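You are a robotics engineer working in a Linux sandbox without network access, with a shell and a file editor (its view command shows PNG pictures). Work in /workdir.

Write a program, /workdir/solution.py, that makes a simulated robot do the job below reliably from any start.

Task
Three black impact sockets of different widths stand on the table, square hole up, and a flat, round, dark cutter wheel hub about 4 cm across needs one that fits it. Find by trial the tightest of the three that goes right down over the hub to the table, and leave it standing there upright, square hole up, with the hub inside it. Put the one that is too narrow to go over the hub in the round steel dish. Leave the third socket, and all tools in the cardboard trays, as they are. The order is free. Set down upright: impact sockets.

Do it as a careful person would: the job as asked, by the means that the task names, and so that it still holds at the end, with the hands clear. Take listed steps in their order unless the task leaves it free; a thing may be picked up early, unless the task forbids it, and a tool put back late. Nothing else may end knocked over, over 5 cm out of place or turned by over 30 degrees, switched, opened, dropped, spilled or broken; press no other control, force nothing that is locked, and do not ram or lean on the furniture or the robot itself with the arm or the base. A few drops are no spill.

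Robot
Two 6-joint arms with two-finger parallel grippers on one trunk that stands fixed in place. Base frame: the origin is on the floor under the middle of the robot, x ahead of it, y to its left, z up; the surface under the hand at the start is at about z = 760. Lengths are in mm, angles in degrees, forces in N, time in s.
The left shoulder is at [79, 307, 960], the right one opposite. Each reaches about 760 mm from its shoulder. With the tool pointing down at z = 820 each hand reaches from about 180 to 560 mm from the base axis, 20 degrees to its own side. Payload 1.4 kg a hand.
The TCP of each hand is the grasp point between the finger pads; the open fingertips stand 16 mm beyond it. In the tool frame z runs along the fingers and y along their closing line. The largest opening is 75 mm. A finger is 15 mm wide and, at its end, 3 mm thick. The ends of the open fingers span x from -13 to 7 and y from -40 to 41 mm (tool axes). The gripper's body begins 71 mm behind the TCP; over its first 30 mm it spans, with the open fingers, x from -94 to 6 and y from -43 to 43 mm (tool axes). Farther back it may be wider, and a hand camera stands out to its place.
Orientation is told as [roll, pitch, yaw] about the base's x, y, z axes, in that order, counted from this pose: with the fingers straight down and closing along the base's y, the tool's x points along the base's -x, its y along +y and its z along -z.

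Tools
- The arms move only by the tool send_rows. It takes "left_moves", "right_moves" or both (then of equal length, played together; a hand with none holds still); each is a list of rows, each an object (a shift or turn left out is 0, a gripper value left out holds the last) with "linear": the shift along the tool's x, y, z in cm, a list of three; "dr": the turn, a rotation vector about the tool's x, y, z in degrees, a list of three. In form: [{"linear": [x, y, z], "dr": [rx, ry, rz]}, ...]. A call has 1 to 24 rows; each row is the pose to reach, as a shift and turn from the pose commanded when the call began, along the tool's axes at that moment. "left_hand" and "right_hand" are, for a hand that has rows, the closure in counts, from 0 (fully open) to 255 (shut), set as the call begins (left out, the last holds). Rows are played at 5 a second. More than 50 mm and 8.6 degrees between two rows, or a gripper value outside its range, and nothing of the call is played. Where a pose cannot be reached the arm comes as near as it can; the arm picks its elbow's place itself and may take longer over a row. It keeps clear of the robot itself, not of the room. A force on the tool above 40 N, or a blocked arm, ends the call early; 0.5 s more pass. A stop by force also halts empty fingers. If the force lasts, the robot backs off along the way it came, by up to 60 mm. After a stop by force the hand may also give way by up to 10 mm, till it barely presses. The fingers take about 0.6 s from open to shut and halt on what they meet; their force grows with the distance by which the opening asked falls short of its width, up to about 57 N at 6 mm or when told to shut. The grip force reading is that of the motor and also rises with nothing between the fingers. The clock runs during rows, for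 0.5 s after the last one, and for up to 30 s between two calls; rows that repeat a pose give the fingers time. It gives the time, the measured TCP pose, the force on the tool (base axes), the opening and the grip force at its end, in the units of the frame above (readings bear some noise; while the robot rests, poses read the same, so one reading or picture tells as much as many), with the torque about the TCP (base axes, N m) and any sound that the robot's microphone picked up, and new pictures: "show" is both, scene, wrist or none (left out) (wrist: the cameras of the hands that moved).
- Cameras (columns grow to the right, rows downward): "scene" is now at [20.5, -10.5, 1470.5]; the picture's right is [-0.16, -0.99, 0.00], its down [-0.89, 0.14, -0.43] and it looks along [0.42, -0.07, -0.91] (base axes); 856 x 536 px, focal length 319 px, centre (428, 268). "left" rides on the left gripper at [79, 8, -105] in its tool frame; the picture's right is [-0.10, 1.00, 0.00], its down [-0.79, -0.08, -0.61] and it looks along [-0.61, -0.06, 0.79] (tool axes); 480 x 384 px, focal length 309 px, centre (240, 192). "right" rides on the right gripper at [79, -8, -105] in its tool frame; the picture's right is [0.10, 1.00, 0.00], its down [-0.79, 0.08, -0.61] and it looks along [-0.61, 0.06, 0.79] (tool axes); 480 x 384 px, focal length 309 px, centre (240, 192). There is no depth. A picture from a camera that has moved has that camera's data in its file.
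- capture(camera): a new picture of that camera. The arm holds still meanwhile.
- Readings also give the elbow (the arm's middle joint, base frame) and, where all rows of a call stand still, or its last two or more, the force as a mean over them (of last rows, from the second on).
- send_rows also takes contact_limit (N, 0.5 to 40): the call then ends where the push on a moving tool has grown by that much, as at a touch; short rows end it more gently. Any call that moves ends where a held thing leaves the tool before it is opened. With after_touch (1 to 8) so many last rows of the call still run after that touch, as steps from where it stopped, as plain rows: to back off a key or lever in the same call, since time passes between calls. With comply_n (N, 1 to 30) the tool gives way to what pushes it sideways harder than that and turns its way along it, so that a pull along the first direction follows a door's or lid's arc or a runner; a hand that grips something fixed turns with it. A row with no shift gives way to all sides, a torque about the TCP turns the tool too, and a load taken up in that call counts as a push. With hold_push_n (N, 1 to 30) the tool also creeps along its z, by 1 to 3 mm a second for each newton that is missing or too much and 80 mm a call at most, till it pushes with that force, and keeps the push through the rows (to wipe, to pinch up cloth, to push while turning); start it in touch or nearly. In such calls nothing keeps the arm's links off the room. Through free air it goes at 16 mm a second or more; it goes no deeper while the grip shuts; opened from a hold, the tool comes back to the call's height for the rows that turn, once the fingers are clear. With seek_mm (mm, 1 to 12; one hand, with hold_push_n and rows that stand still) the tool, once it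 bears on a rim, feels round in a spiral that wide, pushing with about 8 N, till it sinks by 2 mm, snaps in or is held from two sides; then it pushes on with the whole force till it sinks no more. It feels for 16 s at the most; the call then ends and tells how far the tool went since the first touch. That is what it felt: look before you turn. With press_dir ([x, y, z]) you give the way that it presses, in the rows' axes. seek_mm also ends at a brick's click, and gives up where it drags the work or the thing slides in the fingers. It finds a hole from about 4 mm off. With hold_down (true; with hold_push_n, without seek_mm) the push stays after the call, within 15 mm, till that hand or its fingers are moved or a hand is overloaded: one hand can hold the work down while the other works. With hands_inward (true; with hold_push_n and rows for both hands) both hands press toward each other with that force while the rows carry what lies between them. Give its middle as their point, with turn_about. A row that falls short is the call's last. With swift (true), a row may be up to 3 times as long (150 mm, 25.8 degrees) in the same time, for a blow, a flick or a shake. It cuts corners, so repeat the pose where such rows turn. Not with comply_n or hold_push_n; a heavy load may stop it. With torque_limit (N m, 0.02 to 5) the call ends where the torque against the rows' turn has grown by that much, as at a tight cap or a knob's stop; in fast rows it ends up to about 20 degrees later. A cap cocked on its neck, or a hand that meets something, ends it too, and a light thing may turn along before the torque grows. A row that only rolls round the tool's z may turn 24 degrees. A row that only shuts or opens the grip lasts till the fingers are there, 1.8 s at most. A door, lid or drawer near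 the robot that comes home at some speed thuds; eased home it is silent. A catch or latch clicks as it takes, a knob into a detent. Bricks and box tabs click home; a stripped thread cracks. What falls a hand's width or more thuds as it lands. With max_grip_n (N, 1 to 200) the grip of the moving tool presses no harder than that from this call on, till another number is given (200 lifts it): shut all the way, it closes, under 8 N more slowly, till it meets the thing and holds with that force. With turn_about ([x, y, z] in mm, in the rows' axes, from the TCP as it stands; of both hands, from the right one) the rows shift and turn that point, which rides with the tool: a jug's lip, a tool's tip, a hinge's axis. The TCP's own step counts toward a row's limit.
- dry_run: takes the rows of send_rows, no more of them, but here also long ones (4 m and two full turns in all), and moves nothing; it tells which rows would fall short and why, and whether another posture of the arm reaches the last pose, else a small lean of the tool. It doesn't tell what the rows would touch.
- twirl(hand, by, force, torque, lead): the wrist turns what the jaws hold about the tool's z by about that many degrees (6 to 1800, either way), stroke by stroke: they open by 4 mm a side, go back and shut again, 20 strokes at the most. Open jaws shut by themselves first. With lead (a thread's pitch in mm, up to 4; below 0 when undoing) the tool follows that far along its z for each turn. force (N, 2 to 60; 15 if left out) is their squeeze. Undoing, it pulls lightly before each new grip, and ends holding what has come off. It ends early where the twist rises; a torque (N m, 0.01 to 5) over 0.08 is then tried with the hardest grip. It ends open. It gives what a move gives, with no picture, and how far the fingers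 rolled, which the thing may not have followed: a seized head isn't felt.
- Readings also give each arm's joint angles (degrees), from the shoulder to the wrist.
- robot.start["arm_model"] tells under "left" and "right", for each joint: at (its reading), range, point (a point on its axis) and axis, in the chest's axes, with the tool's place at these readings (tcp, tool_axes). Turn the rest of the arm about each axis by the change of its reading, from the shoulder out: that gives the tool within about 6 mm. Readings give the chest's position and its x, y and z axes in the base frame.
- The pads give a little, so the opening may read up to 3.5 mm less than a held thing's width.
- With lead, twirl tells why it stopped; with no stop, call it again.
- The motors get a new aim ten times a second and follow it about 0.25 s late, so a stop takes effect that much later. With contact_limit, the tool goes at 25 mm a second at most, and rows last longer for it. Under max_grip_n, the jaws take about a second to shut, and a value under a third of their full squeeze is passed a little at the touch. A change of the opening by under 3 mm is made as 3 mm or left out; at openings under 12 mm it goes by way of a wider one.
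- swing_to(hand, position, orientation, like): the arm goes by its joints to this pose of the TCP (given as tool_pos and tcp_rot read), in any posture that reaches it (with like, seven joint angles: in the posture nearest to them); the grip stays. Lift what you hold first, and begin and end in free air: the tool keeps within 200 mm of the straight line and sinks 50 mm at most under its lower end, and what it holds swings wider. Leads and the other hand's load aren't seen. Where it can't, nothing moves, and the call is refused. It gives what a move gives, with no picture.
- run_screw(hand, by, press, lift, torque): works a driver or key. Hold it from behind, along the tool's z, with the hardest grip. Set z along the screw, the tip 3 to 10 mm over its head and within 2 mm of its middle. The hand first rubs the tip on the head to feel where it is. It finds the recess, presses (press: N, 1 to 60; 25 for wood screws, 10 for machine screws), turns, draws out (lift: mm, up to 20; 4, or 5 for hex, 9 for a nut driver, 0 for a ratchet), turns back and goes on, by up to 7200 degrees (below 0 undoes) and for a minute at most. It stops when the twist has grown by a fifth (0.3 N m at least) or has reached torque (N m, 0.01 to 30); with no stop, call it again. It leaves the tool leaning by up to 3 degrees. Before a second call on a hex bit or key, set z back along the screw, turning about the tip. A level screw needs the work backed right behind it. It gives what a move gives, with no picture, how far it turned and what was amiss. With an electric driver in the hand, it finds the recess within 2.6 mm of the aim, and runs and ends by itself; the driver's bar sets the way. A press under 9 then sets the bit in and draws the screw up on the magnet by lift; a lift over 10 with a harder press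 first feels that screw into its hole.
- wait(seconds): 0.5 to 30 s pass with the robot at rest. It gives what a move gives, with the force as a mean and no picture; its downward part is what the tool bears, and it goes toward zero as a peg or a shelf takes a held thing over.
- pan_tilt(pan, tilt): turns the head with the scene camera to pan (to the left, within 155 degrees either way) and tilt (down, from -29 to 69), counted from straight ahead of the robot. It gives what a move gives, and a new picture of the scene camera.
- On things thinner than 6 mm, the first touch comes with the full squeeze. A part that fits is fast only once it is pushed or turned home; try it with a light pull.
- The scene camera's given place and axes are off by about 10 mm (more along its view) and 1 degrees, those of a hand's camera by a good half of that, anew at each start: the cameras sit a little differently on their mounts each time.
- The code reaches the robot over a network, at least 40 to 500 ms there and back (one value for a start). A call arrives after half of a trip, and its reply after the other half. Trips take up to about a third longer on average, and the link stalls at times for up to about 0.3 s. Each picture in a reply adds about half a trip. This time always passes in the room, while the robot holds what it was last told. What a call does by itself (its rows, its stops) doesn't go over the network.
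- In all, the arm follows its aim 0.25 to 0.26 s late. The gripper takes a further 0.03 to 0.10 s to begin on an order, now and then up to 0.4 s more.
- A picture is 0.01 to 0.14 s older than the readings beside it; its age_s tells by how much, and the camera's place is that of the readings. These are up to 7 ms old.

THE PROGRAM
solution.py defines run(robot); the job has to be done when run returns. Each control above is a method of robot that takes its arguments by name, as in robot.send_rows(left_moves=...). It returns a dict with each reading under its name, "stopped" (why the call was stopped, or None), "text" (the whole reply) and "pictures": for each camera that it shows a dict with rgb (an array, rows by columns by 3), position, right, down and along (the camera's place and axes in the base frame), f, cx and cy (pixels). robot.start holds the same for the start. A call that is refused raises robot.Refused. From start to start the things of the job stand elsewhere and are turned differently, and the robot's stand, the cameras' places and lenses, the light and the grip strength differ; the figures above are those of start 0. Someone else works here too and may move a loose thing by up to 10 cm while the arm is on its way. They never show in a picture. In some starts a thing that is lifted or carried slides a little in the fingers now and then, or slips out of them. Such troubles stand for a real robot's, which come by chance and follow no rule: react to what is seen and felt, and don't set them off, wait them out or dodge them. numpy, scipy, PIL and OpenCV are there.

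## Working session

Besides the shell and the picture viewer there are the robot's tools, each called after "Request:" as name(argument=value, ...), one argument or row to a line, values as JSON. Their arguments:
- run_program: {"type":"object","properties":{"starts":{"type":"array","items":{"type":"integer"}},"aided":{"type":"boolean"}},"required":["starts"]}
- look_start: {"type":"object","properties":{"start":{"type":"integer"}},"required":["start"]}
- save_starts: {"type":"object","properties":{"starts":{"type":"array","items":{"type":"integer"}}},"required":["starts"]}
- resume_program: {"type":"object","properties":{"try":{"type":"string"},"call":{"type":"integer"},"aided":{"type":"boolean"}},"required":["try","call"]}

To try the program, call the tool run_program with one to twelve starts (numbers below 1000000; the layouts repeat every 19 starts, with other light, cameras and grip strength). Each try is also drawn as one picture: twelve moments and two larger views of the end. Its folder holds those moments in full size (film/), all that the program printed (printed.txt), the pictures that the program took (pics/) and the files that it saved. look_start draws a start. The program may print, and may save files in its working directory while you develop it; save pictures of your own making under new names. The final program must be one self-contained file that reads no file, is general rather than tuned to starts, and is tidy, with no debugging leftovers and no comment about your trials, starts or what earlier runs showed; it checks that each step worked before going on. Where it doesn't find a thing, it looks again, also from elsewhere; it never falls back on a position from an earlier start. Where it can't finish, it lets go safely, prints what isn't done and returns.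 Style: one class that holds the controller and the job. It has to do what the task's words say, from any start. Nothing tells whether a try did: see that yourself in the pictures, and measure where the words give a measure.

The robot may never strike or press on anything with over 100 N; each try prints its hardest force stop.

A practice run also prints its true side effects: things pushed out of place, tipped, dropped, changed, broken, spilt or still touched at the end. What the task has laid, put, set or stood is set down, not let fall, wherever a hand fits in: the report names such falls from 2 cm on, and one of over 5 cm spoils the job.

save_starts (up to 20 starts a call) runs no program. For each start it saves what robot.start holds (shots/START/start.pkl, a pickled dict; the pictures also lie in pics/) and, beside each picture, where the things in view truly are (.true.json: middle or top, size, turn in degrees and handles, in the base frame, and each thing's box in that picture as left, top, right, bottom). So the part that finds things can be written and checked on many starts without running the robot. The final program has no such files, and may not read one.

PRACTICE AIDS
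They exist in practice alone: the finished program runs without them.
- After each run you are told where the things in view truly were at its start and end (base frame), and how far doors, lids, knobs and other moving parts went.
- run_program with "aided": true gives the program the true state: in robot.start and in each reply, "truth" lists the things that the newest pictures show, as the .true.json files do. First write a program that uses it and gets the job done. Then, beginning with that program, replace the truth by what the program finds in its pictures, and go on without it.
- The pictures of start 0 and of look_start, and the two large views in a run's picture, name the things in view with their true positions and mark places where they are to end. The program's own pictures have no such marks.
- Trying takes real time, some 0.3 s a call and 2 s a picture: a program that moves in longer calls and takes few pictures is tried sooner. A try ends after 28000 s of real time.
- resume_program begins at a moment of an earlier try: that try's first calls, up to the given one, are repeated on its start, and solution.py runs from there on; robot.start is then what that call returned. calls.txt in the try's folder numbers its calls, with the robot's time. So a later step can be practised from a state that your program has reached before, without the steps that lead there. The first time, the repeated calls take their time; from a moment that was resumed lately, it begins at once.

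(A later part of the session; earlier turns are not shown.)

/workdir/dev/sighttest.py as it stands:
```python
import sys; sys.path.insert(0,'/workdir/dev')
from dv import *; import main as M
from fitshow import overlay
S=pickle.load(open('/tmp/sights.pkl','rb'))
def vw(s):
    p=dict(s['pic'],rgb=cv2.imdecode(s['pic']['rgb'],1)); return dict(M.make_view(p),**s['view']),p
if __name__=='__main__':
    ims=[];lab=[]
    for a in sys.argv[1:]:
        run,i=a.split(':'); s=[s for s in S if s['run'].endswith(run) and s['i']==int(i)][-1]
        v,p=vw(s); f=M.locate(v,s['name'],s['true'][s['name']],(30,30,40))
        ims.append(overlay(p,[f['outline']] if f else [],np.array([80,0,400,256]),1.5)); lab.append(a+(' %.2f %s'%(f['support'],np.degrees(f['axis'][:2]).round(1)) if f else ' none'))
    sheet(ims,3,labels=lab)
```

```bash
cd /workdir; sed -n 680,1010p dev/main.py; cat dev/wrap.py
```

```text
        for name, place in self.places.items():
            if name != self.held["name"]:
                spots = spots[np.linalg.norm((spots - place)[:, :2], axis=1) > RADIUS[name] + 54]
        return spots

    # Handling

    def sight(self, name, place, spans, axes):
        """Finds the socket near place with the hand's camera, in the attitude that fits it best."""
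        view, fits = self.look(self.side), []
        to_dish = self.places["dish"] - self.places[name]
        if span(to_dish) < DISH_RIM[0]:
            view = hide_wall(view, place + to_dish)
        for axis in axes:
            foot = place + resting(name, axis)
            found = locate(view, name, foot, spans, axis, lean=4.0 if len(axes) == 1 else 8.0)
            if found and np.linalg.norm(found["foot"] - foot) < 16 + np.linalg.norm(spans[:2]):
                fits.append(found)
            if fits and fits[0]["match"] > 0.78 and axis is UP:
                break
        found = max(fits, key=lambda other: other["match"], default=None)
        if not found or (found["axis"] @ axes[0] < 0.8 and found["match"] < 0.66):
            raise RuntimeError("the %s socket is not where it was" % name)
        return found

    def first_look(self, side, name, frame):
        """Looks at the socket from a way off, before coming in with this frame; gives its foot and axis."""
        self.side, arm, place = side, self.arms[side], self.places[name]
        self.approaches.append((side, place, heading_of(frame)))
        expected = place + arm["bias"]
        position, frame = self.standing_off(side, self.grip_pose(name, expected, frame), 125, 80)
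        bearing = np.degrees(np.arctan2(span(expected - position) + 125, position[2] - expected[2] + 35))
        self.move(side, (position, tool_frame(heading_of(frame), min(bearing - 20, pitch_of(frame)))), stride=70)
        by_hub = span(place - self.places["hub"]) < 60
        foot, axis = self.level(side, self.sight(name, expected, (30, 30, 40), [UP] + FALLEN), 5 if by_hub else 12)
        arm["bias"] = foot - resting(name, axis) - place
        self.approaches.pop()
        return foot, axis

    def grip(self, name, foot, axis, frame):
        """Closes in on the socket, with a look after each step, and takes its weight."""
        side, arm, place = self.side, self.arms[self.side], self.places[name]
        self.approaches.append((side, place, heading_of(frame)))
        for number, step in enumerate(APPROACH + APPROACH[-1:] * 6):
            self.move(side, self.standing_off(side, self.grip_pose(name, foot, frame, axis), *step), stride=45)
            found = self.sight(name, foot - resting(name, axis), 1.3 * strain(arm["goal"]) + 15 * UP, [axis])
            foot, axis = self.level(side, found, 5 if number < 2 else -1)
            if number == 0 or strain(arm["goal"]) < 4:
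                arm["bias"] = foot - resting(name, axis) - place
            error = self.grip_pose(name, foot, frame, axis)[0] - self.pose(side)[0]
            back, aside, down = error @ tool_frame(heading_of(frame), 0)
            if abs(aside) < 2 and np.linalg.norm(error) < 3.5:
                break
        if abs(aside) > 6 or abs(down) > 7 or not -15 < back < 7:
            raise RuntimeError("the hand does not settle round the %s socket" % name)
        if abs(self.fingers(side, 255) - 2 * RADIUS[name] + 2) > 6:
            self.fingers(side, 0)
            raise RuntimeError("the fingers missed the %s socket" % name)
        position, frame = self.pose(side)
        along, middle = unit(frame.T @ axis * [1, 0, 1]), frame.T @ (foot + SOCKET_HEIGHT / 2 * axis - position)
        self.held = {"name": name, "foot": middle * [1, 0, 1] - SOCKET_HEIGHT / 2 * along, "axis": along}
        if axis[2] > 0.7:
            self.in_hand(self.look(side))
        self.rest(side)
        position, frame = self.goal(side)
        self.move(side, (position + 3 * UP, frame), load=WEIGHT[name], free=False)

    def pick(self, name, stops):
        """Takes the socket; gives a tool frame for each stop, or None where it has to be taken anew for that."""
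        side, frames = self.plan(name, stops)
        foot, axis = self.first_look(side, name, frames[0])
        if axis[2] < 0.7:
            self.tip(name, axis)
            return [None] * len(stops)
        frames = self.plan(name, stops, [side])[1]
        self.grip(name, foot, axis, frames[0])
        return frames[1:] if self.arms[side]["levelled"] else [None] * len(stops)

    def tip(self, name, axis):
        """Tips a fallen socket by a quarter turn: from its side onto its mouth, or from its top onto its side."""
        cost, side, frame = self.plan_tip(name, self.places[name], axis)
        if not np.isfinite(cost):
            raise RuntimeError("the fallen %s socket is out of reach" % name)
        self.park(self.side, SURVEYS[0][2])
        foot, axis = self.first_look(side, name, frame)
        cost, _, frame = self.plan_tip(name, self.places[name], axis, [side])
        if axis[2] > 0.7 or not np.isfinite(cost):
            raise RuntimeError("the %s socket does not lie as it seemed to" % name)
        self.grip(name, foot, axis, frame)
        pitch, options = pitch_of(frame) - 88, []
        for spot in self.free_spots():
            for offsets in ((-120, -105), (105, 120)):
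                cost, heading, _ = self.best_heading(side, name, spot, pitch, offsets=offsets)
                frame = tool_frame(heading, pitch)
                if np.isfinite(cost):
                    cost += min(self.plan_tip(name, spot, frame @ self.held["axis"])[0], 2000)
                options.append((cost + 0.1 * span(spot - self.places[name]), spot, frame))
        cost, spot, frame = min(options, key=lambda option: option[0])
        if not np.isfinite(cost):
            raise RuntimeError("there is no place to tip the %s socket" % name)
        self.skim(self.joint_way(side, (spot + self.arms[side]["bias"] + 60 * UP, frame), 8), 30)
        self.put_down()

    def holding_pose(self, mouth, frame, axis=UP):
        """The pose near this frame that has the held socket's mouth there and its axis along axis."""
        frame = righting(axis).T @ righting(frame @ self.held["axis"]) @ frame
        return mouth - frame @ self.held["foot"], frame

    def lift(self, height):
        """Raises the socket's mouth to at least this height, drawing a stretched arm in as it goes."""
        arm = self.arms[self.side]
        inward = unit(flat(arm["points"][0] - self.mouth()))
        place = flat(self.mouth()) + height * UP + strain(arm["goal"]) * inward
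        for _ in range(3):
            if self.mouth()[2] < height - 4:
                self.move(self.side, self.holding_pose(place, self.goal(self.side)[1]), stride=15)

    def skim(self, poses, least=0):
        """Takes the socket along these poses, low over the table till something on the way calls for more."""
        grounds, rises = np.array([self.least_rise(*pose) for pose in poses + poses[-1:]]).T
        for (position, frame), ground, rise in zip(poses, grounds, np.maximum.accumulate(rises)[1:]):
            self.move(self.side, (flat(position) + (ground + max(rise, least)) * UP, frame), stride=35)

    def carry(self, foot, frame):
        """Carries the socket upright to over foot."""
        self.lift(TABLE + self.arms[self.side]["bias"][2] + LOW_CARRY)
        self.in_hand(self.look(self.side))
        first = self.holding_pose(self.mouth(), self.goal(self.side)[1])
        final = self.holding_pose(foot, frame)
        self.skim(between(first, final, np.linspace(0, 1, int(span(final[0] - first[0]) / 28) + 2)))

    def put_down(self):
        """Lets the socket's weight sink the soft arm till something bears it, and lets go."""
        for _ in range(6):
            self.rest(self.side)
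            height = self.pose(self.side)[0][2]
            self.arms[self.side]["load"] = WEIGHT[self.held["name"]]
            self.move(self.side, self.goal(self.side), load=0.0, free=False)
            if height - self.pose(self.side)[0][2] < 4:
                break
        self.let_go()

    def stand(self, foot, frame):
        """Lowers the socket till the ground bears it, and lets go if that is at foot's height."""
        side = self.side
        for _ in range(12):
            gap = self.mouth()[2] - foot[2]
            if gap < 1.5 or self.pose(side)[0][2] - self.goal(side)[0][2] > 12:
                break
            self.move(side, self.holding_pose(foot + max(gap - 9, -2) * UP, frame), free=gap > 14)
        self.rest(side)
        self.move(side, self.goal(side), load=0.0, free=False)
        self.in_hand(self.look(side))
        if self.mouth()[2] - foot[2] > 8:
            self.move(side, self.goal(side), load=WEIGHT[self.held["name"]], free=False)
            return False
        name, place = self.held["name"], flat(self.mouth()) + foot[2] * UP
        self.let_go()
        self.places[name] = place - self.arms[side]["bias"]
        if tilt_of(self.sight(name, place, (0, 0, 10), [UP] + FALLEN)["axis"]) > 7:
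            raise RuntimeError("the %s socket does not stand upright" % name)
        return True

    def let_go(self):
        side, self.held = self.side, None
        if self.fingers(side, 0) < 70:
            raise RuntimeError("the fingers do not open")
        self.rest(side)
        self.move(side, self.standing_off(side, self.goal(side), 45, 30), stride=20)

    def find_hub(self, frame):
        """Carries the socket to beside the hub, from where the hand's camera sees all of it."""
        hub = self.places["hub"] + self.arms[self.side]["bias"]
        ahead = unit(flat(frame[:, 2]))
        aside = np.cross(UP, ahead)
        self.carry(hub - 18 * ahead + np.copysign(58, (self.mouth() - hub) @ aside) * aside, frame)
        found = locate(self.in_hand(self.look(self.side)), "hub", hub, (30, 30, 20), lean=2.0)
        if not found or found["spread"] > 2.5:
            raise RuntimeError("the hub is not where it was")
        return found["foot"]

    def track_hub(self, hub):
        """The hub's foot by a new picture from above it, or None where that does not show it."""
        found = locate(self.in_hand(self.look(self.side)), "hub", hub, (0, 0, 7.5), lean=1.5, rise=2.0)
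        if found and abs(found["foot"][2] - hub[2]) < 11:
            return found["foot"] + HUB_HEIGHT * (found["axis"] - UP)
        return None

    def over_hub(self, hub, frame, ahead, height, lean, free):
        way, lean = unit(flat(frame[:, 2])), np.radians(lean)
        mouth = hub + ahead * way + (HUB_HEIGHT + height) * UP
        self.move(self.side, self.holding_pose(mouth, frame, np.cos(lean) * UP - np.sin(lean) * way), free=free)

    def try_on_hub(self, frame):
        """Centres the held socket over the hub and lowers it; gives the hub's foot and whether it went down."""
        hub, way, seen = self.find_hub(frame), unit(flat(frame[:, 2])), False
        self.lift(hub[2] + HUB_HEIGHT + 13)
        for height in (13, 10, 7, 7, 7, 7):
            self.over_hub(hub, frame, HOVER_AHEAD, height, HOVER_LEAN, True)
            found = self.track_hub(hub)
            if found is not None:
                hub, seen = found, True
            miss = self.mouth() - hub - HOVER_AHEAD * way - HUB_HEIGHT * UP
            if miss[2] < 9 and abs(miss @ way) < 2.5 and abs(np.cross(way, miss)[2]) < 1.3:
                break
        if not seen:
            raise RuntimeError("the hub is not under the socket")
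        for step in HOOK:
            self.over_hub(hub, frame, *step, False)
        self.in_hand(self.look(self.side))
        return hub, self.mouth()[2] - hub[2] < 0.6 * HUB_HEIGHT

    def slide_home(self):
        """Slides the hub back inside the socket, if it has been pushed far; gives their place on the table."""
        way = flat(self.hub_home + self.arms[self.side]["bias"] - self.mouth())
        if span(way) > 28:
            position, frame = self.goal(self.side)
            self.move(self.side, (position + way, frame), stride=10, free=False)
        return flat(self.mouth())

    def put_in_dish(self, frame):
        """Centres the held socket over the dish by the rings that the hand's camera sees, and stands it there."""
        dish = self.places["dish"] + self.arms[self.side]["bias"]
        self.carry(dish, frame)
        self.lift(dish[2] + DISH_RIM[1] + 10)
        for _ in range(3):
            feet = grid(dish, (100, 100, 4), (3, 3, 4))
            shift = flat(feet[ring_merits(self.in_hand(self.look(self.side)), feet, 2.0).argmax()] - dish)
            if span(shift) > 60:
                break
            dish = dish + 0.8 * shift
            self.move(self.side, self.holding_pose(flat(dish) + self.mouth()[2] * UP, frame))
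            if span(shift) < 25 and self.stand(dish + DISH_FLOOR[1] * UP, frame):
                return
        raise RuntimeError("the dish is not where it was")

    def set_aside(self):
        """Stands the held socket on the table between dish and wide socket, where both arms reach it well."""
        side, name, bias = self.side, self.held["name"], self.arms[self.side]["bias"]
        pitch = pitch_of(self.holding_pose(self.mouth(), self.goal(side)[1])[1])
        spots = self.free_spots()
        costs = [self.best_heading(side, name, spot, pitch)[0] + 0.2 * span(spot + bias - self.mouth())
                 + max(600, *[span(spot - arm["points"][0]) for arm in self.arms.values()]) for spot in spots]
        for spot in peaks(spots, -np.array(costs), 3, 45):
            frame = tool_frame(self.best_heading(side, name, spot, pitch)[1], pitch)
            self.carry(spot + bias, frame)
            if self.stand(spot + bias, frame):
                return
        raise RuntimeError("there is no free place for the socket")

    # The job

    def take_narrow(self):
        """Tries the narrow socket on the hub and takes it to the dish, as far as one arm can."""
        hub, dish = self.places["hub"] + HUB_HEIGHT * UP, self.places["dish"] + DISH_FLOOR[1] * UP
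        frames = self.pick("narrow", [dish] if self.too_narrow else [hub, dish])
        if not self.too_narrow and frames[0] is not None:
            if self.try_on_hub(frames[0])[1]:
                raise RuntimeError("the narrowest socket came down beside the hub")
            self.too_narrow = True
        if self.too_narrow and frames[-1] is not None:
            self.put_in_dish(frames[-1])
            self.dished = True

    def take_middle(self):
        """Tries the middle socket on the hub, if this arm reaches that, and leaves it there once it is down."""
        frame, = self.pick("middle", [self.places["hub"]])
        if frame is None:
            return
        for _ in range(4):
            foot, down = self.try_on_hub(frame)
            if down and self.stand(self.slide_home() + foot[2] * UP, frame):
                self.places["hub"], self.seated = flat(self.places["middle"]) + TABLE * UP, True
                return
        raise RuntimeError("the middle socket does not go down over the hub")

    def free_hands(self):
        """Stands a held socket on a free spot; failing that, lowers it where it is."""
        try:
            if self.held and (self.pose(self.side)[1] @ self.held["axis"])[2] > 0.7:
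                self.set_aside()
        finally:
            if self.held:
                self.put_down()

    def check(self):
        """Looks over the table with free hands; gives what is still to be done."""
        self.free_hands()
        self.survey()
        self.dished = self.dished and span(self.places["narrow"] - self.places["dish"]) < 45
        self.seated = self.seated and span(self.places["middle"] - self.places["hub"]) < 30

    def run(self):
        """Looks at the table and does the next thing that it calls for, till nothing is left."""
        for rounds_left in reversed(range(ROUNDS)):
            try:
                self.check()
                if self.dished and self.seated:
                    print("Done: the narrowest socket stands in the dish, the next one over the hub.")
                    return
                stuck = self.too_narrow and not self.seated and rounds_left < ROUNDS / 2
                if rounds_left > 1:
                    (self.take_middle if self.dished or stuck else self.take_narrow)()
            except (RuntimeError, self.robot.Refused) as trouble:
                print("Starting over:", trouble)
        if not self.dished:
            print("Not done: the socket that is too narrow does not stand in the dish.")
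        if not self.seated:
            print("Not done: no socket stands over the hub.")


def run(robot):
    SocketJob(robot).run()


# ---- development wrapper ----
import pickle, traceback
class Tap:
    def __init__(s, robot):
        s.r = robot; s.start = robot.start; s.Refused = robot.Refused; s.log = [('start', robot.start)]; s.tag = ''; s.notes = []; s.t = 0; s.truth = {}
        s.keep(robot.start)
    def keep(s, r):
        s.t = r.get('t', s.t)
        for o in r.get('truth') or []:
            for k, n in (('loose impact', 'narrow'), ('large impact', 'middle'), ('cutter wheel', 'hub'), ('steel parts', 'dish'), ('giant', 'wide')):
                if o['name'].startswith(k) and 'centre' in o: s.truth[n] = (np.array(o['centre']) - [0, 0, {'hub': 7, 'dish': 21, 'wide': 42}.get(n, 28)], o.get('tilt'))
    def __getattr__(s, name):
        def call(**kw):
            r = getattr(s.r, name)(**kw); s.keep(r)
            s.log.append((s.tag, {**{k: v for k, v in r.items() if k != 'text'}, 'call': name, 'kw': kw})); return r
        return call
    def say(s, *a): s.notes.append('%3d %5.1f ' % (len(s.log) - 1, s.t) + ' '.join(str(x) for x in a))
def _trace(name, after=None):
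    f = getattr(SocketJob, name)
    def g(self, *a, **kw):
        old = self.robot.tag; self.robot.tag = old + '/' + name
        try:
            r = f(self, *a, **kw)
        except Exception as e:
            if not hasattr(e, 'told'): e.told = self.robot.say('EXC', self.robot.tag, repr(e))
            raise
        finally:
            self.robot.tag = old
        if after: after(self, r, *a, **kw)
        return r
    setattr(SocketJob, name, g)
def _tr(j, n): return j.robot.truth.get(n, (np.full(3, np.nan), None))
_trace('survey', lambda j, r: j.robot.say('survey', {k: (v - _tr(j, k)[0] if j.robot.truth else v).round().tolist() for k, v in j.places.items()}))
_trace('plan', lambda j, r, *a: j.robot.say('plan', r[0], 'pitch', round(180 - tilt_of(r[1][0][:, 2])), [None if f is None else round(heading_of(f)) for f in r[1]]))
_trace('pick', lambda j, r, *a: j.robot.say('picked eye', j.arms[j.side]['eye_shift'], 'bend', Rot.from_matrix(j.arms[j.side]['bend']).as_rotvec(degrees=True), 'bias', j.arms[j.side]['bias'], 'w', j.last[j.side + '_gripper_width'], 'q3', round(j.measured_angles(j.side)[2])))
_trace('in_hand', lambda j, r, *a: j.robot.say('  inhand', j.held['foot'] + 40 * j.held['axis'], 'tilt', np.degrees((j.pose(j.side)[1] @ j.held['axis'])[:2]), 'true', *_tr(j, j.held['name']), 'mouth', j.mouth()))
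def _hub(j, r, *a):
    t = _tr(j, j.held['name'])[0] - _tr(j, 'hub')[0] + 28 * (UP - j.pose(j.side)[1] @ j.held['axis'])
    if r is not None: j.robot.say('  hub rel', j.mouth() - r - 14 * UP, 'true', t - [0, 0, 14])
    else: j.robot.say('  hub none, true', t - [0, 0, 14])
_trace('find_hub', _hub); _trace('track_hub', _hub)
_trace('stand', lambda j, r, foot, *a: j.robot.say('stood', r, 'aim', foot, 'true', {k: (v[0].tolist(), v[1]) for k, v in j.robot.truth.items() if k in ('narrow', 'middle')}))
_trace('try_on_hub', lambda j, r, *a: j.robot.say('trial', r[1], j.mouth() - r[0], 'true', *_tr(j, j.held['name']), 'hub', _tr(j, 'hub')[0]))
_trace('first_look', lambda j, r, side, name, fr: j.robot.say('first', side, name, 'axis', r[1] * 100, 'bias', j.arms[side]['bias'], 'true', *_tr(j, name)))
_trace('grip', lambda j, r, name, foot, axis, fr: j.robot.say('gripped', j.side, 'head', round(heading_of(fr)), 'axis', j.held['axis'] * 100, 'w', j.last[j.side + '_gripper_width'], 'q3', round(j.measured_angles(j.side)[2])))
_trace('slide_home', lambda j, r: j.robot.say('slide', r - flat(j.hub_home + j.arms[j.side]['bias'])))
_trace('put_down', lambda j, r: j.robot.say('put down', j.pose(j.side)[0], j.measured_angles(j.side)))
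for _n in ('tip', 'skim', 'carry', 'lift', 'let_go', 'put_in_dish', 'set_aside', 'over_hub', 'park'): _trace(_n)
def _look(j, r, side):
    j.robot.log[-1][1]['view'] = {k: r[k] for k in ('eye', 'axes')}; j.robot.log[-1][1]['held'] = dict(j.held) if j.held else None; j.robot.log[-1][1]['pose'] = j.pose(side)
_trace('look', _look)
def _move(j, r, side, *a, **kw):
    j.robot.log[-1][1]['arm'] = {k: np.copy(j.arms[side][k]) for k in ('goal', 'load')}; j.robot.log[-1][1]['meas'] = j.measured_angles(side)
_trace('move', _move)
def _swing(j, r, side, angles):
    m = j.measured_angles(side); j.robot.log[-1][1].update(aim=np.copy(angles), meas=m, side=side, lever=-j.forward(side, m)[2][2] / 1000, J=j.forward(side, m)[2])
_trace('swing', _swing)
_locate = locate
def locate(view, name, foot, spans, *a, **kw):
    r = _locate(view, name, foot, spans, *a, **kw)
    if name != 'hub' and _tap and (r or kw.get('lean') != 8.0): _tap.say('  locate', name, *(('d', r['foot'] - foot, 'ax', r['axis'] * 57.3, 'sup %.2f m %.2f n %d' % (r['support'], r['match'], r['agreed'])) if r else ('none',)), 'true', _tap.truth.get(name, [0])[0])
    return r
_tap = None
def run(robot):
    global _tap
    np.set_printoptions(suppress=True, precision=1, linewidth=200, floatmode='fixed')
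    _tap = tap = Tap(robot)
    try:
        if 'arm_model' not in robot.start or globals().get('ORIG'):
            log = pickle.load(open('/workdir/runs/%s/log.pkl' % ORIG, 'rb')); now = tap.start; tap.start = log[0][1]; tap.log[0] = log[0]
            job = SocketJob(tap); job.places = job.read_table(make_view([r for t, r in log if r.get('call') == 'pan_tilt'][0]['pictures']['scene']))
            job.hub_home = job.places['hub']; job.last = tap.wait(seconds=0.5); job.rest('left'); job.rest('right'); job.__dict__.update(globals().get('STATE', {})); job.run()
        else:
            SocketJob(tap).run()
    except Exception:
        traceback.print_exc(limit=-3)
    finally:
        pickle.dump(tap.log, open('log.pkl', 'wb')); open('notes.txt', 'w').write('\n'.join(tap.notes) + '\n')
```

```bash
cd /workdir; cat dev/sum.py | head -30; python dev/sum.py '037_start21' EXC,first,gripped,survey,put\ down | cut -c1-230; python dev/sum.py '037_start6' EXC,first,gripped,survey,put\ down | cut -c1-230; cat dev/show.py; cat dev/fitshow.py; cat dev/fake.py
```

```text
import sys,re,glob
keys=sys.argv[2].split(',') if len(sys.argv)>2 else ('EXC','trial','picked')
for f in sorted(glob.glob('runs/'+sys.argv[1]+'/notes.txt')):
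    print('==',f[5:-10]); last=None
    for l in open(f):
        if any(k in l for k in keys):
            l=re.sub(r'  +',' ',l.rstrip()).replace('[ ','[').replace('RuntimeError',''); l=re.sub(r'eye \[[^]]*\] ','',l)
            if l.split(' ',3)[-1]!=last: print(l[:150])
            last=l.split(' ',3)[-1]
== 037_start21
 11 14.3 survey {'dish': [1.0, -6.0, 0.0], 'wide': [0.0, -16.0, 0.0], 'middle': [-1.0, -13.0, 0.0], 'narrow': [-1.0, -9.0, 0.0], 'hub': [-1.0, -11.0, 
 20 28.4 first right narrow axis [0.0 -0.0 100.0] bias [4.8 12.6 -2.3] true [710.0 -50.0 760.0] 0
 27 38.0 EXC /pick/grip ('the narrow socket is not where it was')
 37 51.9 survey {'dish': [-1.0, -4.0, 0.0], 'wide': [0.0, -16.0, 0.0], 'middle': [-2.0, -13.0, 0.0], 'narrow': [-2.0, -9.0, 0.0], 'hub': [-1.0, -11.0,
 51 73.9 first left narrow axis [-0.0 0.0 100.0] bias [4.5 4.7 0.2] true [730.0 3.0 760.0] 0
 80 117.7 gripped left head -25 axis [-91.9 0.4 -39.5] w 44.1 q3 32
125 176.0 survey {'dish': [-1.0, -4.0, 0.0], 'wide': [0.0, -16.0, 0.0], 'middle': [-2.0, -13.0, 0.0], 'narrow': [0.0, -9.0, 0.0], 'hub': [-1.0, -11.0,
134 190.2 first right narrow axis [0.0 -0.0 100.0] bias [2.9 13.0 -2.1] true [641.0 -32.0 760.0] 0
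152 214.9 gripped right head 24 axis [-83.0 -0.5 -55.8] w 44.1 q3 72
208 289.8 EXC /put_in_dish/carry/skim/move/swing ('the socket left the fingers')
222 316.6 survey {'dish': [6.0, -1.0, 0.0], 'wide': [6.0, -10.0, 0.0], 'middle': [4.0, -8.0, 0.0], 'narrow': [6.0, -4.0, 3.0], 'hub': [4.0, -6.0, 0.0]
232 336.6 first right narrow axis [-0.4 99.9 -5.2] bias [-3.4 9.4 -2.8] true [659.0 -54.0 757.0] 94
250 363.1 EXC /pick/tip/first_look ('the narrow socket is not where it was')
271 410.3 survey {'dish': [-4.0, -9.0, 0.0], 'wide': [-3.0, -21.0, 0.0], 'middle': [-4.0, -18.0, 0.0], 'narrow': [-3.0, -12.0, 3.0], 'hub': [-4.0, -15
281 430.1 first right narrow axis [-0.8 99.9 -5.2] bias [5.3 18.4 -3.0] true [659.0 -54.0 757.0] 94
298 455.1 EXC /pick/tip/first_look ('the narrow socket is not where it was')
313 478.5 survey {'dish': [-2.0, -5.0, 0.0], 'wide': [-1.0, -16.0, 0.0], 'middle': [-2.0, -13.0, 0.0], 'narrow': [-5.0, -7.0, 3.0], 'hub': [-1.0, -11.
322 496.9 first right narrow axis [-0.6 99.9 -5.2] bias [8.2 12.5 -3.8] true [659.0 -54.0 757.0] 94
340 523.1 EXC /pick/tip/first_look ('the narrow socket is not where it was')
353 544.0 survey {'dish': [-2.0, -4.0, 0.0], 'wide': [-1.0, -16.0, 0.0], 'middle': [-2.0, -13.0, 0.0], 'narrow': [-5.0, -6.0, 3.0], 'hub': [-1.0, -11.
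362 563.1 first right narrow axis [-0.7 99.9 -5.2] bias [8.0 12.1 -3.5] true [659.0 -54.0 757.0] 94
380 589.4 EXC /pick/tip/first_look ('the narrow socket is not where it was')
393 609.9 survey {'dish': [-2.0, -4.0, 0.0], 'wide': [0.0, -16.0, 0.0], 'middle': [-2.0, -13.0, 0.0], 'narrow': [-5.0, -6.0, 3.0], 'hub': [-1.0, -11.0
402 629.0 first right narrow axis [-0.6 99.9 -5.2] bias [8.4 12.0 -3.5] true [659.0 -54.0 757.0] 94
420 655.4 EXC /pick/tip/first_look ('the narrow socket is not where it was')
433 676.3 survey {'dish': [-2.0, -4.0, 0.0], 'wide': [0.0, -16.0, 0.0], 'middle': [-2.0, -13.0, 0.0], 'narrow': [-5.0, -6.0, 3.0], 'hub': [-1.0, -11.0
442 694.9 first right narrow axis [-0.7 99.9 -5.2] bias [8.0 12.1 -3.5] true [659.0 -54.0 757.0] 94
460 721.3 EXC /pick/tip/first_look ('the narrow socket is not where it was')
473 741.9 survey {'dish': [-2.0, -4.0, 0.0], 'wide': [0.0, -16.0, 0.0], 'middle': [-2.0, -13.0, 0.0], 'narrow': [-5.0, -6.0, 3.0], 'hub': [-1.0, -11.0
482 760.7 first right narrow axis [-1.3 99.9 -5.2] bias [8.2 12.1 -3.7] true [659.0 -54.0 757.0] 94
500 787.1 EXC /pick/tip/first_look ('the narrow socket is not where it was')
513 808.1 survey {'dish': [-2.0, -4.0, 0.0], 'wide': [-1.0, -16.0, 0.0], 'middle': [-2.0, -13.0, 0.0], 'narrow': [-5.0, -6.0, 3.0], 'hub': [-1.0, -11.
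521 826.9 first left middle axis [0.0 0.0 100.0] bias [9.0 8.7 -0.7] true [690.0 170.0 760.0] 0
540 852.3 gripped left head -13 axis [-74.0 0.4 -67.3] w 57.7 q3 58
548 863.9 EXC /try_on_hub/find_hub/carry/skim/move/swing ('the socket left the fingers')
559 878.2 survey {'dish': [-2.0, -4.0, 0.0], 'wide': [0.0, -16.0, 0.0], 'middle': [-2.0, -13.0, 0.0], 'narrow': [-5.0, -6.0, 3.0], 'hub': [-1.0, -11.0
567 897.0 first left middle axis [-0.0 0.0 100.0] bias [8.1 8.9 -0.2] true [680.0 151.0 760.0] 0
592 929.7 gripped left head -15 axis [-73.8 -0.0 -67.4] w 58.1 q3 62
595 935.2 EXC /try_on_hub/find_hub/carry/lift/move/swing ('the socket left the fingers')
612 974.2 survey {'dish': [-2.0, -10.0, 0.0], 'wide': [-3.0, -21.0, 0.0], 'middle': [-4.0, -17.0, 0.0], 'narrow': [-3.0, -12.0, 3.0], 'hub': [-4.0, -1
621 993.5 first left middle axis [0.0 -0.0 100.0] bias [10.0 11.3 -2.3] true [681.0 151.0 760.0] 0
640 1018.8 gripped left head -35 axis [-74.6 -1.5 -66.6] w 56.2 q3 54
708 1111.0 survey {'dish': [5.0, 1.0, 0.0], 'wide': [6.0, -10.0, 0.0], 'middle': [5.0, -6.0, 0.0], 'narrow': [5.0, -2.0, 3.0], 'hub': [-3.0, -17.0, 0.
718 1131.3 first right narrow axis [-0.5 99.9 -5.2] bias [-2.0 7.4 -3.4] true [659.0 -54.0 757.0] 94
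737 1159.0 EXC /pick/tip/first_look ('the narrow socket is not where it was')
758 1209.0 survey {'dish': [-4.0, -9.0, 0.0], 'wide': [-3.0, -21.0, 0.0], 'middle': [-3.0, -15.0, 0.0], 'narrow': [-3.0, -12.0, 3.0], 'hub': [-3.0, -1
768 1230.4 first right narrow axis [-1.1 99.9 -5.2] bias [6.2 17.8 -3.7] true [659.0 -54.0 757.0] 94
785 1256.0 EXC /pick/tip/first_look ('the narrow socket is not where it was')
805 1295.9 survey {'dish': [3.0, 0.0, 0.0], 'wide': [6.0, -10.0, 0.0], 'middle': [5.0, -6.0, 0.0], 'narrow': [6.0, -3.0, 3.0], 'hub': [-3.0, -17.0, 0.
815 1317.2 first right narrow axis [-0.3 99.9 -5.2] bias [-2.7 8.5 -3.4] true [659.0 -54.0 757.0] 94
834 1345.0 EXC /pick/tip/first_look ('the narrow socket is not where it was')
849 1369.0 survey {'dish': [-2.0, -5.0, 0.0], 'wide': [0.0, -16.0, 0.0], 'middle': [-1.0, -11.0, 0.0], 'narrow': [-5.0, -6.0, 3.0], 'hub': [-3.0, -17.
858 1388.3 first right narrow axis [-0.7 99.9 -5.2] bias [8.1 12.7 -3.7] true [659.0 -54.0 757.0] 94
875 1413.3 EXC /pick/tip/first_look ('the narrow socket is not where it was')
888 1434.3 survey {'dish': [-2.0, -4.0, 0.0], 'wide': [0.0, -16.0, 0.0], 'middle': [-1.0, -11.0, 0.0], 'narrow': [-5.0, -6.0, 3.0], 'hub': [-3.0, -17.
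897 1453.2 first right narrow axis [-0.7 99.9 -5.2] bias [7.8 12.3 -3.6] true [659.0 -54.0 757.0] 94
915 1479.7 EXC /pick/tip/first_look ('the narrow socket is not where it was')
928 1499.8 survey {'dish': [-2.0, -5.0, 0.0], 'wide': [0.0, -16.0, 0.0], 'middle': [-1.0, -11.0, 0.0], 'narrow': [-5.0, -6.0, 3.0], 'hub': [-3.0, -17.
929 1510.0 survey {'dish': [-2.0, -4.0, 0.0], 'wide': [0.0, -16.0, 0.0], 'middle': [-1.0, -11.0, 0.0], 'narrow': [-5.0, -6.0, 3.0], 'hub': [-3.0, -17.
== 037_start6
 13 16.2 survey {'dish': [1.0, -2.0, 0.0], 'wide': [3.0, -8.0, 0.0], 'middle': [0.0, -8.0, 0.0], 'narrow': [1.0, -6.0, 0.0], 'hub': [0.0, -7.0, 0.0]}
 21 28.2 first left narrow axis [0.0 0.0 100.0] bias [-1.1 -6.3 -2.5] true [610.0 50.0 760.0] 0
 25 33.3 EXC /pick/grip ('the narrow socket is not where it was')
 34 45.7 survey {'dish': [1.0, -2.0, 0.0], 'wide': [3.0, -8.0, 0.0], 'middle': [0.0, -8.0, 0.0], 'narrow': [0.0, -7.0, 0.0], 'hub': [1.0, -7.0, 0.0]}
 41 57.0 first left narrow axis [0.0 -0.0 100.0] bias [1.7 -6.0 -1.5] true [613.0 147.0 760.0] 0
 59 80.3 gripped left head -26 axis [-75.6 -1.7 -65.4] w 44.1 q3 89
 69 93.6 EXC /try_on_hub/find_hub/carry/skim/move/swing ('the socket left the fingers')
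 80 107.1 survey {'dish': [1.0, -2.0, 0.0], 'wide': [3.0, -8.0, 0.0], 'middle': [0.0, -8.0, 0.0], 'narrow': [-3.0, -7.0, 3.0], 'hub': [1.0, -7.0, 0.0]
 89 120.5 EXC /pick/first_look ('the narrow socket is not where it was')
102 141.0 survey {'dish': [1.0, -2.0, 0.0], 'wide': [3.0, -8.0, 0.0], 'middle': [0.0, -8.0, 0.0], 'narrow': [-3.0, -7.0, 3.0], 'hub': [1.0, -7.0, 0.0]
110 153.6 first left narrow axis [99.8 3.3 -5.2] bias [11.5 -4.3 0.0] true [619.0 202.0 757.0] 94
126 177.4 first left narrow axis [99.8 2.5 -5.2] bias [11.0 -4.9 -0.8] true [619.0 202.0 757.0] 94
161 224.1 gripped left head 19 axis [-62.9 -0.0 77.7] w 49.0 q3 83
164 230.2 EXC /pick/tip/skim/move/swing ('the socket left the fingers')
172 240.3 survey {'dish': [0.0, -3.0, 0.0], 'wide': [3.0, -8.0, 0.0], 'middle': [0.0, -8.0, 0.0], 'narrow': [-2.0, -7.0, 3.0], 'hub': [1.0, -7.0, 0.0]
180 252.5 EXC /pick/first_look ('the narrow socket is not where it was')
193 272.8 survey {'dish': [0.0, -3.0, 0.0], 'wide': [3.0, -8.0, 0.0], 'middle': [0.0, -8.0, 0.0], 'narrow': [-2.0, -7.0, 3.0], 'hub': [1.0, -7.0, 0.0]
201 285.5 EXC /pick/first_look ('the narrow socket is not where it was')
212 303.4 survey {'dish': [1.0, -2.0, 0.0], 'wide': [3.0, -8.0, 0.0], 'middle': [0.0, -8.0, 0.0], 'narrow': [-2.0, -7.0, 3.0], 'hub': [1.0, -7.0, 0.0]
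219 314.1 EXC /pick/first_look ('the narrow socket is not where it was')
227 328.6 survey {'dish': [1.0, -2.0, 0.0], 'wide': [3.0, -8.0, 0.0], 'middle': [0.0, -8.0, 0.0], 'narrow': [-2.0, -7.0, 3.0], 'hub': [1.0, -7.0, 0.0]
235 340.4 first left narrow axis [-36.7 32.1 87.3] bias [4.8 -26.6 -23.5] true [599.0 215.0 757.0] 94
239 348.8 EXC /pick/grip ('the narrow socket is not where it was')
254 368.0 survey {'dish': [1.0, -2.0, 0.0], 'wide': [3.0, -8.0, 0.0], 'middle': [0.0, -7.0, 0.0], 'narrow': [-2.0, -7.0, 3.0], 'hub': [1.0, -7.0, 0.0]
265 384.8 EXC /pick/first_look ('the narrow socket is not where it was')
279 406.1 survey {'dish': [1.0, -2.0, 0.0], 'wide': [3.0, -8.0, 0.0], 'middle': [0.0, -7.0, 0.0], 'narrow': [-2.0, -7.0, 3.0], 'hub': [1.0, -7.0, 0.0]
287 418.0 EXC /pick/first_look ('the narrow socket is not where it was')
296 433.5 survey {'dish': [1.0, -2.0, 0.0], 'wide': [3.0, -8.0, 0.0], 'middle': [0.0, -7.0, 0.0], 'narrow': [-2.0, -7.0, 3.0], 'hub': [1.0, -7.0, 0.0]
303 444.2 EXC /pick/first_look ('the narrow socket is not where it was')
312 459.2 survey {'dish': [1.0, -2.0, 0.0], 'wide': [3.0, -8.0, 0.0], 'middle': [0.0, -7.0, 0.0], 'narrow': [-2.0, -7.0, 3.0], 'hub': [1.0, -7.0, 0.0]
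320 470.8 EXC /pick/first_look ('the narrow socket is not where it was')
333 490.6 survey {'dish': [1.0, -2.0, 0.0], 'wide': [3.0, -8.0, 0.0], 'middle': [0.0, -7.0, 0.0], 'narrow': [-2.0, -7.0, 3.0], 'hub': [1.0, -7.0, 0.0]
344 507.5 EXC /pick/first_look ('the narrow socket is not where it was')
358 529.2 survey {'dish': [1.0, -2.0, 0.0], 'wide': [3.0, -8.0, 0.0], 'middle': [0.0, -7.0, 0.0], 'narrow': [-2.0, -7.0, 3.0], 'hub': [1.0, -7.0, 0.0]
368 543.6 EXC /pick/first_look ('the narrow socket is not where it was')
385 568.5 survey {'dish': [1.0, -2.0, 0.0], 'wide': [3.0, -8.0, 0.0], 'middle': [0.0, -7.0, 0.0], 'narrow': [-2.0, -7.0, 3.0], 'hub': [1.0, -7.0, 0.0]
392 579.3 first left narrow axis [95.6 28.9 -5.2] bias [9.3 -3.2 -0.1] true [599.0 215.0 757.0] 94
406 599.9 first left narrow axis [95.7 28.5 -5.2] bias [8.8 -2.8 0.2] true [599.0 215.0 757.0] 94
428 631.0 gripped left head 0 axis [-66.3 0.0 74.9] w 48.3 q3 92
455 664.2 put down [535.5 117.4 828.3] [6.4 59.8 61.5 59.5 56.3 98.7]
468 680.1 survey {'dish': [1.0, -2.0, 0.0], 'wide': [3.0, -8.0, 0.0], 'middle': [0.0, -8.0, 0.0], 'narrow': [4.0, -6.0, 0.0], 'hub': [0.0, -7.0, 0.0]}
476 691.7 first left narrow axis [-0.0 -0.0 -100.0] bias [-1.0 -6.4 0.9] true [532.0 82.0 760.0] 180
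491 713.6 first left narrow axis [0.0 -0.0 -100.0] bias [-1.5 -8.0 0.6] true [532.0 82.0 760.0] 180
507 737.8 gripped left head -25 axis [79.2 -0.0 61.0] w 48.3 q3 110
532 768.8 put down [530.4 121.5 819.3] [6.8 57.4 66.7 55.0 59.6 98.1]
545 784.7 survey {'dish': [1.0, -2.0, 0.0], 'wide': [3.0, -8.0, 0.0], 'middle': [0.0, -8.0, 0.0], 'narrow': [1.0, -7.0, 3.0], 'hub': [0.0, -7.0, 0.0]}
554 803.8 first left narrow axis [2.9 -99.8 -5.2] bias [-3.5 -7.0 1.6] true [526.0 75.0 757.0] 94
576 833.9 first right narrow axis [5.2 -99.7 -5.2] bias [-0.3 16.5 12.3] true [526.0 75.0 757.0] 94
581 843.4 EXC /pick/tip/grip ('the narrow socket is not where it was')
596 862.5 survey {'dish': [1.0, -2.0, 0.0], 'wide': [3.0, -8.0, 0.0], 'middle': [0.0, -8.0, 0.0], 'narrow': [1.0, -7.0, 3.0], 'hub': [0.0, -7.0, 0.0]}
605 881.4 first left narrow axis [1.0 -99.9 -5.2] bias [-1.7 -7.1 -0.7] true [526.0 75.0 757.0] 94
627 911.7 first right narrow axis [7.9 -99.5 -5.2] bias [0.2 16.7 10.8] true [526.0 75.0 757.0] 94
635 925.1 EXC /pick/tip/grip ('the narrow socket is not where it was')
651 945.5 survey {'dish': [1.0, -2.0, 0.0], 'wide': [3.0, -8.0, 0.0], 'middle': [0.0, -8.0, 0.0], 'narrow': [1.0, -7.0, 3.0], 'hub': [0.0, -7.0, 0.0]}
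# usage: show.py run cols scale idx... ; shows logged pictures by log index
import sys; sys.path.insert(0,'/workdir/dev')
from dv import *
run=glob.glob('/workdir/runs/'+sys.argv[1])[0]; L=pickle.load(open(run+'/log.pkl','rb')); cols=int(sys.argv[2]); k=float(sys.argv[3])
ims=[];lab=[]
idx=[]
for a in sys.argv[4:]:
    if '-' in a: x,y=map(int,a.split('-')); idx+=[i for i in range(x,min(y+1,len(L))) if L[i][1].get('pictures')]
    else: idx.append(int(a))
for i in idx:
    for c,p in L[i][1]['pictures'].items():
        a=(255*(np.array(p['rgb'])/255.)**.6).astype('uint8'); ims.append(cv2.resize(a,None,fx=k,fy=k,interpolation=cv2.INTER_AREA if k<1 else cv2.INTER_CUBIC)); lab.append('%d %s'%(i,L[i][0][-30:]))
sheet(ims,cols,labels=lab)
import sys; sys.path.insert(0,'/workdir/dev')
from dv import *; import main as M
def view_of(r):
    p=list(r['pictures'].values())[0]; return dict(M.make_view(p),**r['view']),p
def overlay(p,outs,box,k):
    a=(255*(np.array(p['rgb'])/255.)**.6).astype('uint8')[box[1]:box[3],box[0]:box[2]]; a=cv2.resize(a,None,fx=k,fy=k,interpolation=cv2.INTER_CUBIC)
    for o,c in zip(outs,[(0,255,0),(255,0,0),(0,150,255)]):
        for q in (o-box[:2]+.5)*k-.5: cv2.circle(a,(int(round(q[0])),int(round(q[1]))),1,c,-1)
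    return a
def true_hub(r):
    h=r['held']; pos,fr=r['pose']; mouth=pos+fr@h['foot']; ax=fr@h['axis']; a,b=truth(r,h['name'])[0],truth(r,'hub')[0]
    return None if a is None or b is None else mouth-(a+28*(M.UP-ax)-b)
if __name__=='__main__':
    L=pickle.load(open(glob.glob('runs/'+sys.argv[1])[0]+'/log.pkl','rb')); ims=[]
    for i in map(int,sys.argv[2:]):
        r=L[i][1]; v,p=view_of(r); t=true_hub(r)
        ims.append(overlay(p,[M.outline(v,'hub',t)[1]] if t is not None else [],np.array([140,0,340,90]),2.5))
    sheet(ims,3,labels=sys.argv[2:])
import sys; sys.path.insert(0,'/workdir/dev')
from dv import *; import main as M
class Fake:
    Refused=KeyError
    def __init__(s,run='023_start48'): s.start=pickle.load(open('/workdir/runs/%s/log.pkl'%run,'rb'))[0][1]
def job(): return M.SocketJob(Fake())
```

```bash
cd /workdir; cat dev/sightset.py dev/attbench.py dev/e15.py dev/e16.py dev/e12.py; nproc; free -g; du -sh runs
```

```text
# collects all logged sightings (with truth) into one pickle for offline tests
import sys; sys.path.insert(0,'/workdir/dev')
from dv import *; import re
out=[]
for run in sorted(glob.glob('/workdir/runs/'+sys.argv[1])):
    try: L=pickle.load(open(run+'/log.pkl','rb'))
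    except Exception: continue
    for l in open(run+'/notes.txt'):
        m=re.match(r'\s*(\d+)\s+\S+\s+locate (\w+) (\w+)',l)
        if not m: continue
        i=int(m.group(1)); t,r=L[i]
        if 'pick' not in t or 'view' not in r or r.get('held') or truth(r,m.group(2))[0] is None: continue
        if truth(r,m.group(2))[1].get('tilt',0)>5: continue
        p=list(r['pictures'].values())[0]
        p=dict(p,rgb=cv2.imencode('.png',np.array(p['rgb']))[1])
        out.append(dict(run=run[-11:].lstrip('/'),i=i,name=m.group(2),ok=m.group(3)=='d',pic=p,view=r['view'],true={n:truth(r,n)[0] for n in NAMES}))
pickle.dump(out,open('/tmp/sights.pkl','wb')); print(len(out),sum(not o['ok'] for o in out))
import sys; sys.path.insert(0,'/workdir/dev')
from sighttest import *; import time
from multiprocessing import Pool
cv2.setNumThreads(1)
R=pickle.load(open('/tmp/sightref.pkl','rb'))
def one(k):
    s=S[k]; v,p=vw(s); n=s['name']; t=time.time(); out=[]
    for ax in [M.UP]+M.FALLEN:
        f=M.locate(v,n,s['true'][n]+M.resting(n,ax),(30,30,40),ax,lean=8.0)
        if f and np.linalg.norm(f['foot']-M.resting(n,f['axis'])-s['true'][n])<58: out.append((M.tilt_of(f['axis']),f['match'],f['support']))
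    g=lambda a,b:max([o[1] for o in out if a<=o[0]<b] or [0])
    return n[0],s['run'],s['i'],np.array([g(0,10),g(10,50),g(50,130),g(130,181)]),round(time.time()-t)
if __name__=='__main__':
    ks=[k for k,s in enumerate(S) if R[k] and np.linalg.norm(R[k]['foot']-s['view']['eye'])>230][::4]
    for o in Pool(2).map(one,ks,1): print(*o)

# lays a socket down with the turn primitive, then runs the job
_run = SocketJob.run
def _job(self):
    tap = self.robot; self.survey()
    name, where, tips = CASES[int(self.places['hub'][1] > 40)]
    side, fr = self.plan_tip(name, self.places[name], UP, ["right" if name == "narrow" else "left"])[1:]
    foot, axis = self.first_look(side, name, fr)
    self.grip(name, foot, axis, fr)
    spot = self.places["dish"] if where == "dish" else self.places["hub"] + [-20, -110 if side == "right" else 120, 0]
    away = spot - self.arms[side]["points"][0]
    frame = tool_frame(np.degrees(np.arctan2(away[1], away[0])) + tips * 120, -36)
    self.skim(self.joint_way(side, (spot + self.arms[side]["bias"] + 60 * UP, frame), 8), 30)
    if where == "dish":
        p, f = self.goal(side); self.move(side, (p - 25 * UP, f))
    self.put_down()
    tap.wait(seconds=1.0); tap.capture(camera="scene"); tap.say("lying", tap.truth[name])
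    _run(self)
SocketJob.run = _job
ROUNDS = 9
CASES = [("narrow", "dish", 1), ("middle", "table", -1)]

_dish = SocketJob.put_in_dish; _n = []
def _d(self, frame):
    _dish(self, frame)
    if not _n: _n.append(1); raise RuntimeError("test: pick it up again")
SocketJob.put_in_dish = _d
_try = SocketJob.try_on_hub
def _t(self, frame):
    hub, down = _try(self, frame)
    if down:
        p, f = self.goal(self.side); self.move(self.side, (p + [-35, 65, 0], f), stride=10, free=False); self.places['hub'] = self.places['hub'] + [-35, 65, 0]
    return hub, down
SocketJob.try_on_hub = _t
ROUNDS = 9
# tips the upright socket TIPS times with the turn primitive, then runs the job
_run = SocketJob.run
def _job(self):
    tap = self.robot; self.survey()
    name, tips = CASE
    real = self.first_look
    def fake(side, name, frame):
        foot, axis = real(side, name, frame)
        return (foot + 56 * axis, -axis) if axis[2] > .9 else (foot, axis)
    self.side = "right"
    side, fr = self.plan_tip(name, self.places[name], UP)[1:]
    foot, axis = real(side, name, fr)
    self.grip(name, foot, axis, fr)
    spot = self.places["hub"] + [0, -110 if side == "right" else 130, 0]
    away = spot - self.arms[side]["points"][0]
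    frame = tool_frame(np.degrees(np.arctan2(away[1], away[0])) + tips * 120, -36)
    self.skim(self.joint_way(side, (spot + self.arms[side]["bias"] + 60 * UP, frame), 8), 30)
    self.put_down()
    for k in range(3):
        tap.wait(seconds=1.0); tap.capture(camera="scene"); tap.say("lying", tap.truth[name])
    _run(self)
SocketJob.run = _job
ROUNDS = 8
CASE = ("narrow", 1)
2
               total        used        free      shared  buff/cache   available
Mem:               3           0           3           0           0           3
Swap:              0           0           0
4.7G	runs
```

```bash
cd /workdir; python dev/show.py 037_start6 3 1 89 110 180 235 392 576 581 627 635; cat dev/dv.py
```

```text
import pickle,numpy as np,sys,cv2,glob
sys.path.insert(0,'/workdir/dev')
from PIL import Image
np.set_printoptions(suppress=True,linewidth=200,precision=2)
NAMES={'narrow':'loose impact','middle':'large impact','wide':'giant impact','hub':'cutter wheel','dish':'steel parts'}
H={'narrow':56,'middle':56,'wide':84,'hub':14,'dish':42}
def truth(r,n):
    for o in r.get('truth') or []:
        if o['name'].startswith(NAMES[n]) and 'centre' in o: return np.array(o['centre'])-[0,0,H[n]/2],o
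    return None,None
def draw(pic,fits,k=3,box=None,gamma=.6):
    a=(255*(np.array(pic['rgb'])/255.)**gamma).astype('uint8')
    if box is None:
        P=np.vstack([f['outline'] for f in fits]); c=((P.min(0)+P.max(0))/2).astype(int); h=int(200/k)
        x0=int(np.clip(c[0]-h,0,a.shape[1]-2*h));y0=int(np.clip(c[1]-h,0,a.shape[0]-2*h)); box=(x0,y0,x0+2*h,y0+2*h)
    a=cv2.resize(a[box[1]:box[3],box[0]:box[2]],None,fx=k,fy=k,interpolation=cv2.INTER_CUBIC)
    for f in fits:
        z,px,n,sh,res,ag,seen,w=f['dbg']
        for p,g,s in zip(px,ag,seen):
            q=((p-box[:2]+.5)*k-.5)
            cv2.circle(a,(int(round(q[0])),int(round(q[1]))),1,(0,255,0) if g else (255,0,0) if s else (0,100,255),-1)
    return a
def sheet(ims,cols,out='/tmp/m.png',labels=None):
    h=max(i.shape[0] for i in ims);w=max(i.shape[1] for i in ims)
    W=np.zeros((h*((len(ims)+cols-1)//cols),w*cols,3),'uint8')
    for j,i in enumerate(ims):
        i=i.copy()
        if labels: cv2.putText(i,labels[j],(3,14),0,.45,(255,255,0),1)
        W[j//cols*h:j//cols*h+i.shape[0],j%cols*w:j%cols*w+i.shape[1]]=i
    Image.fromarray(W).save(out)
```

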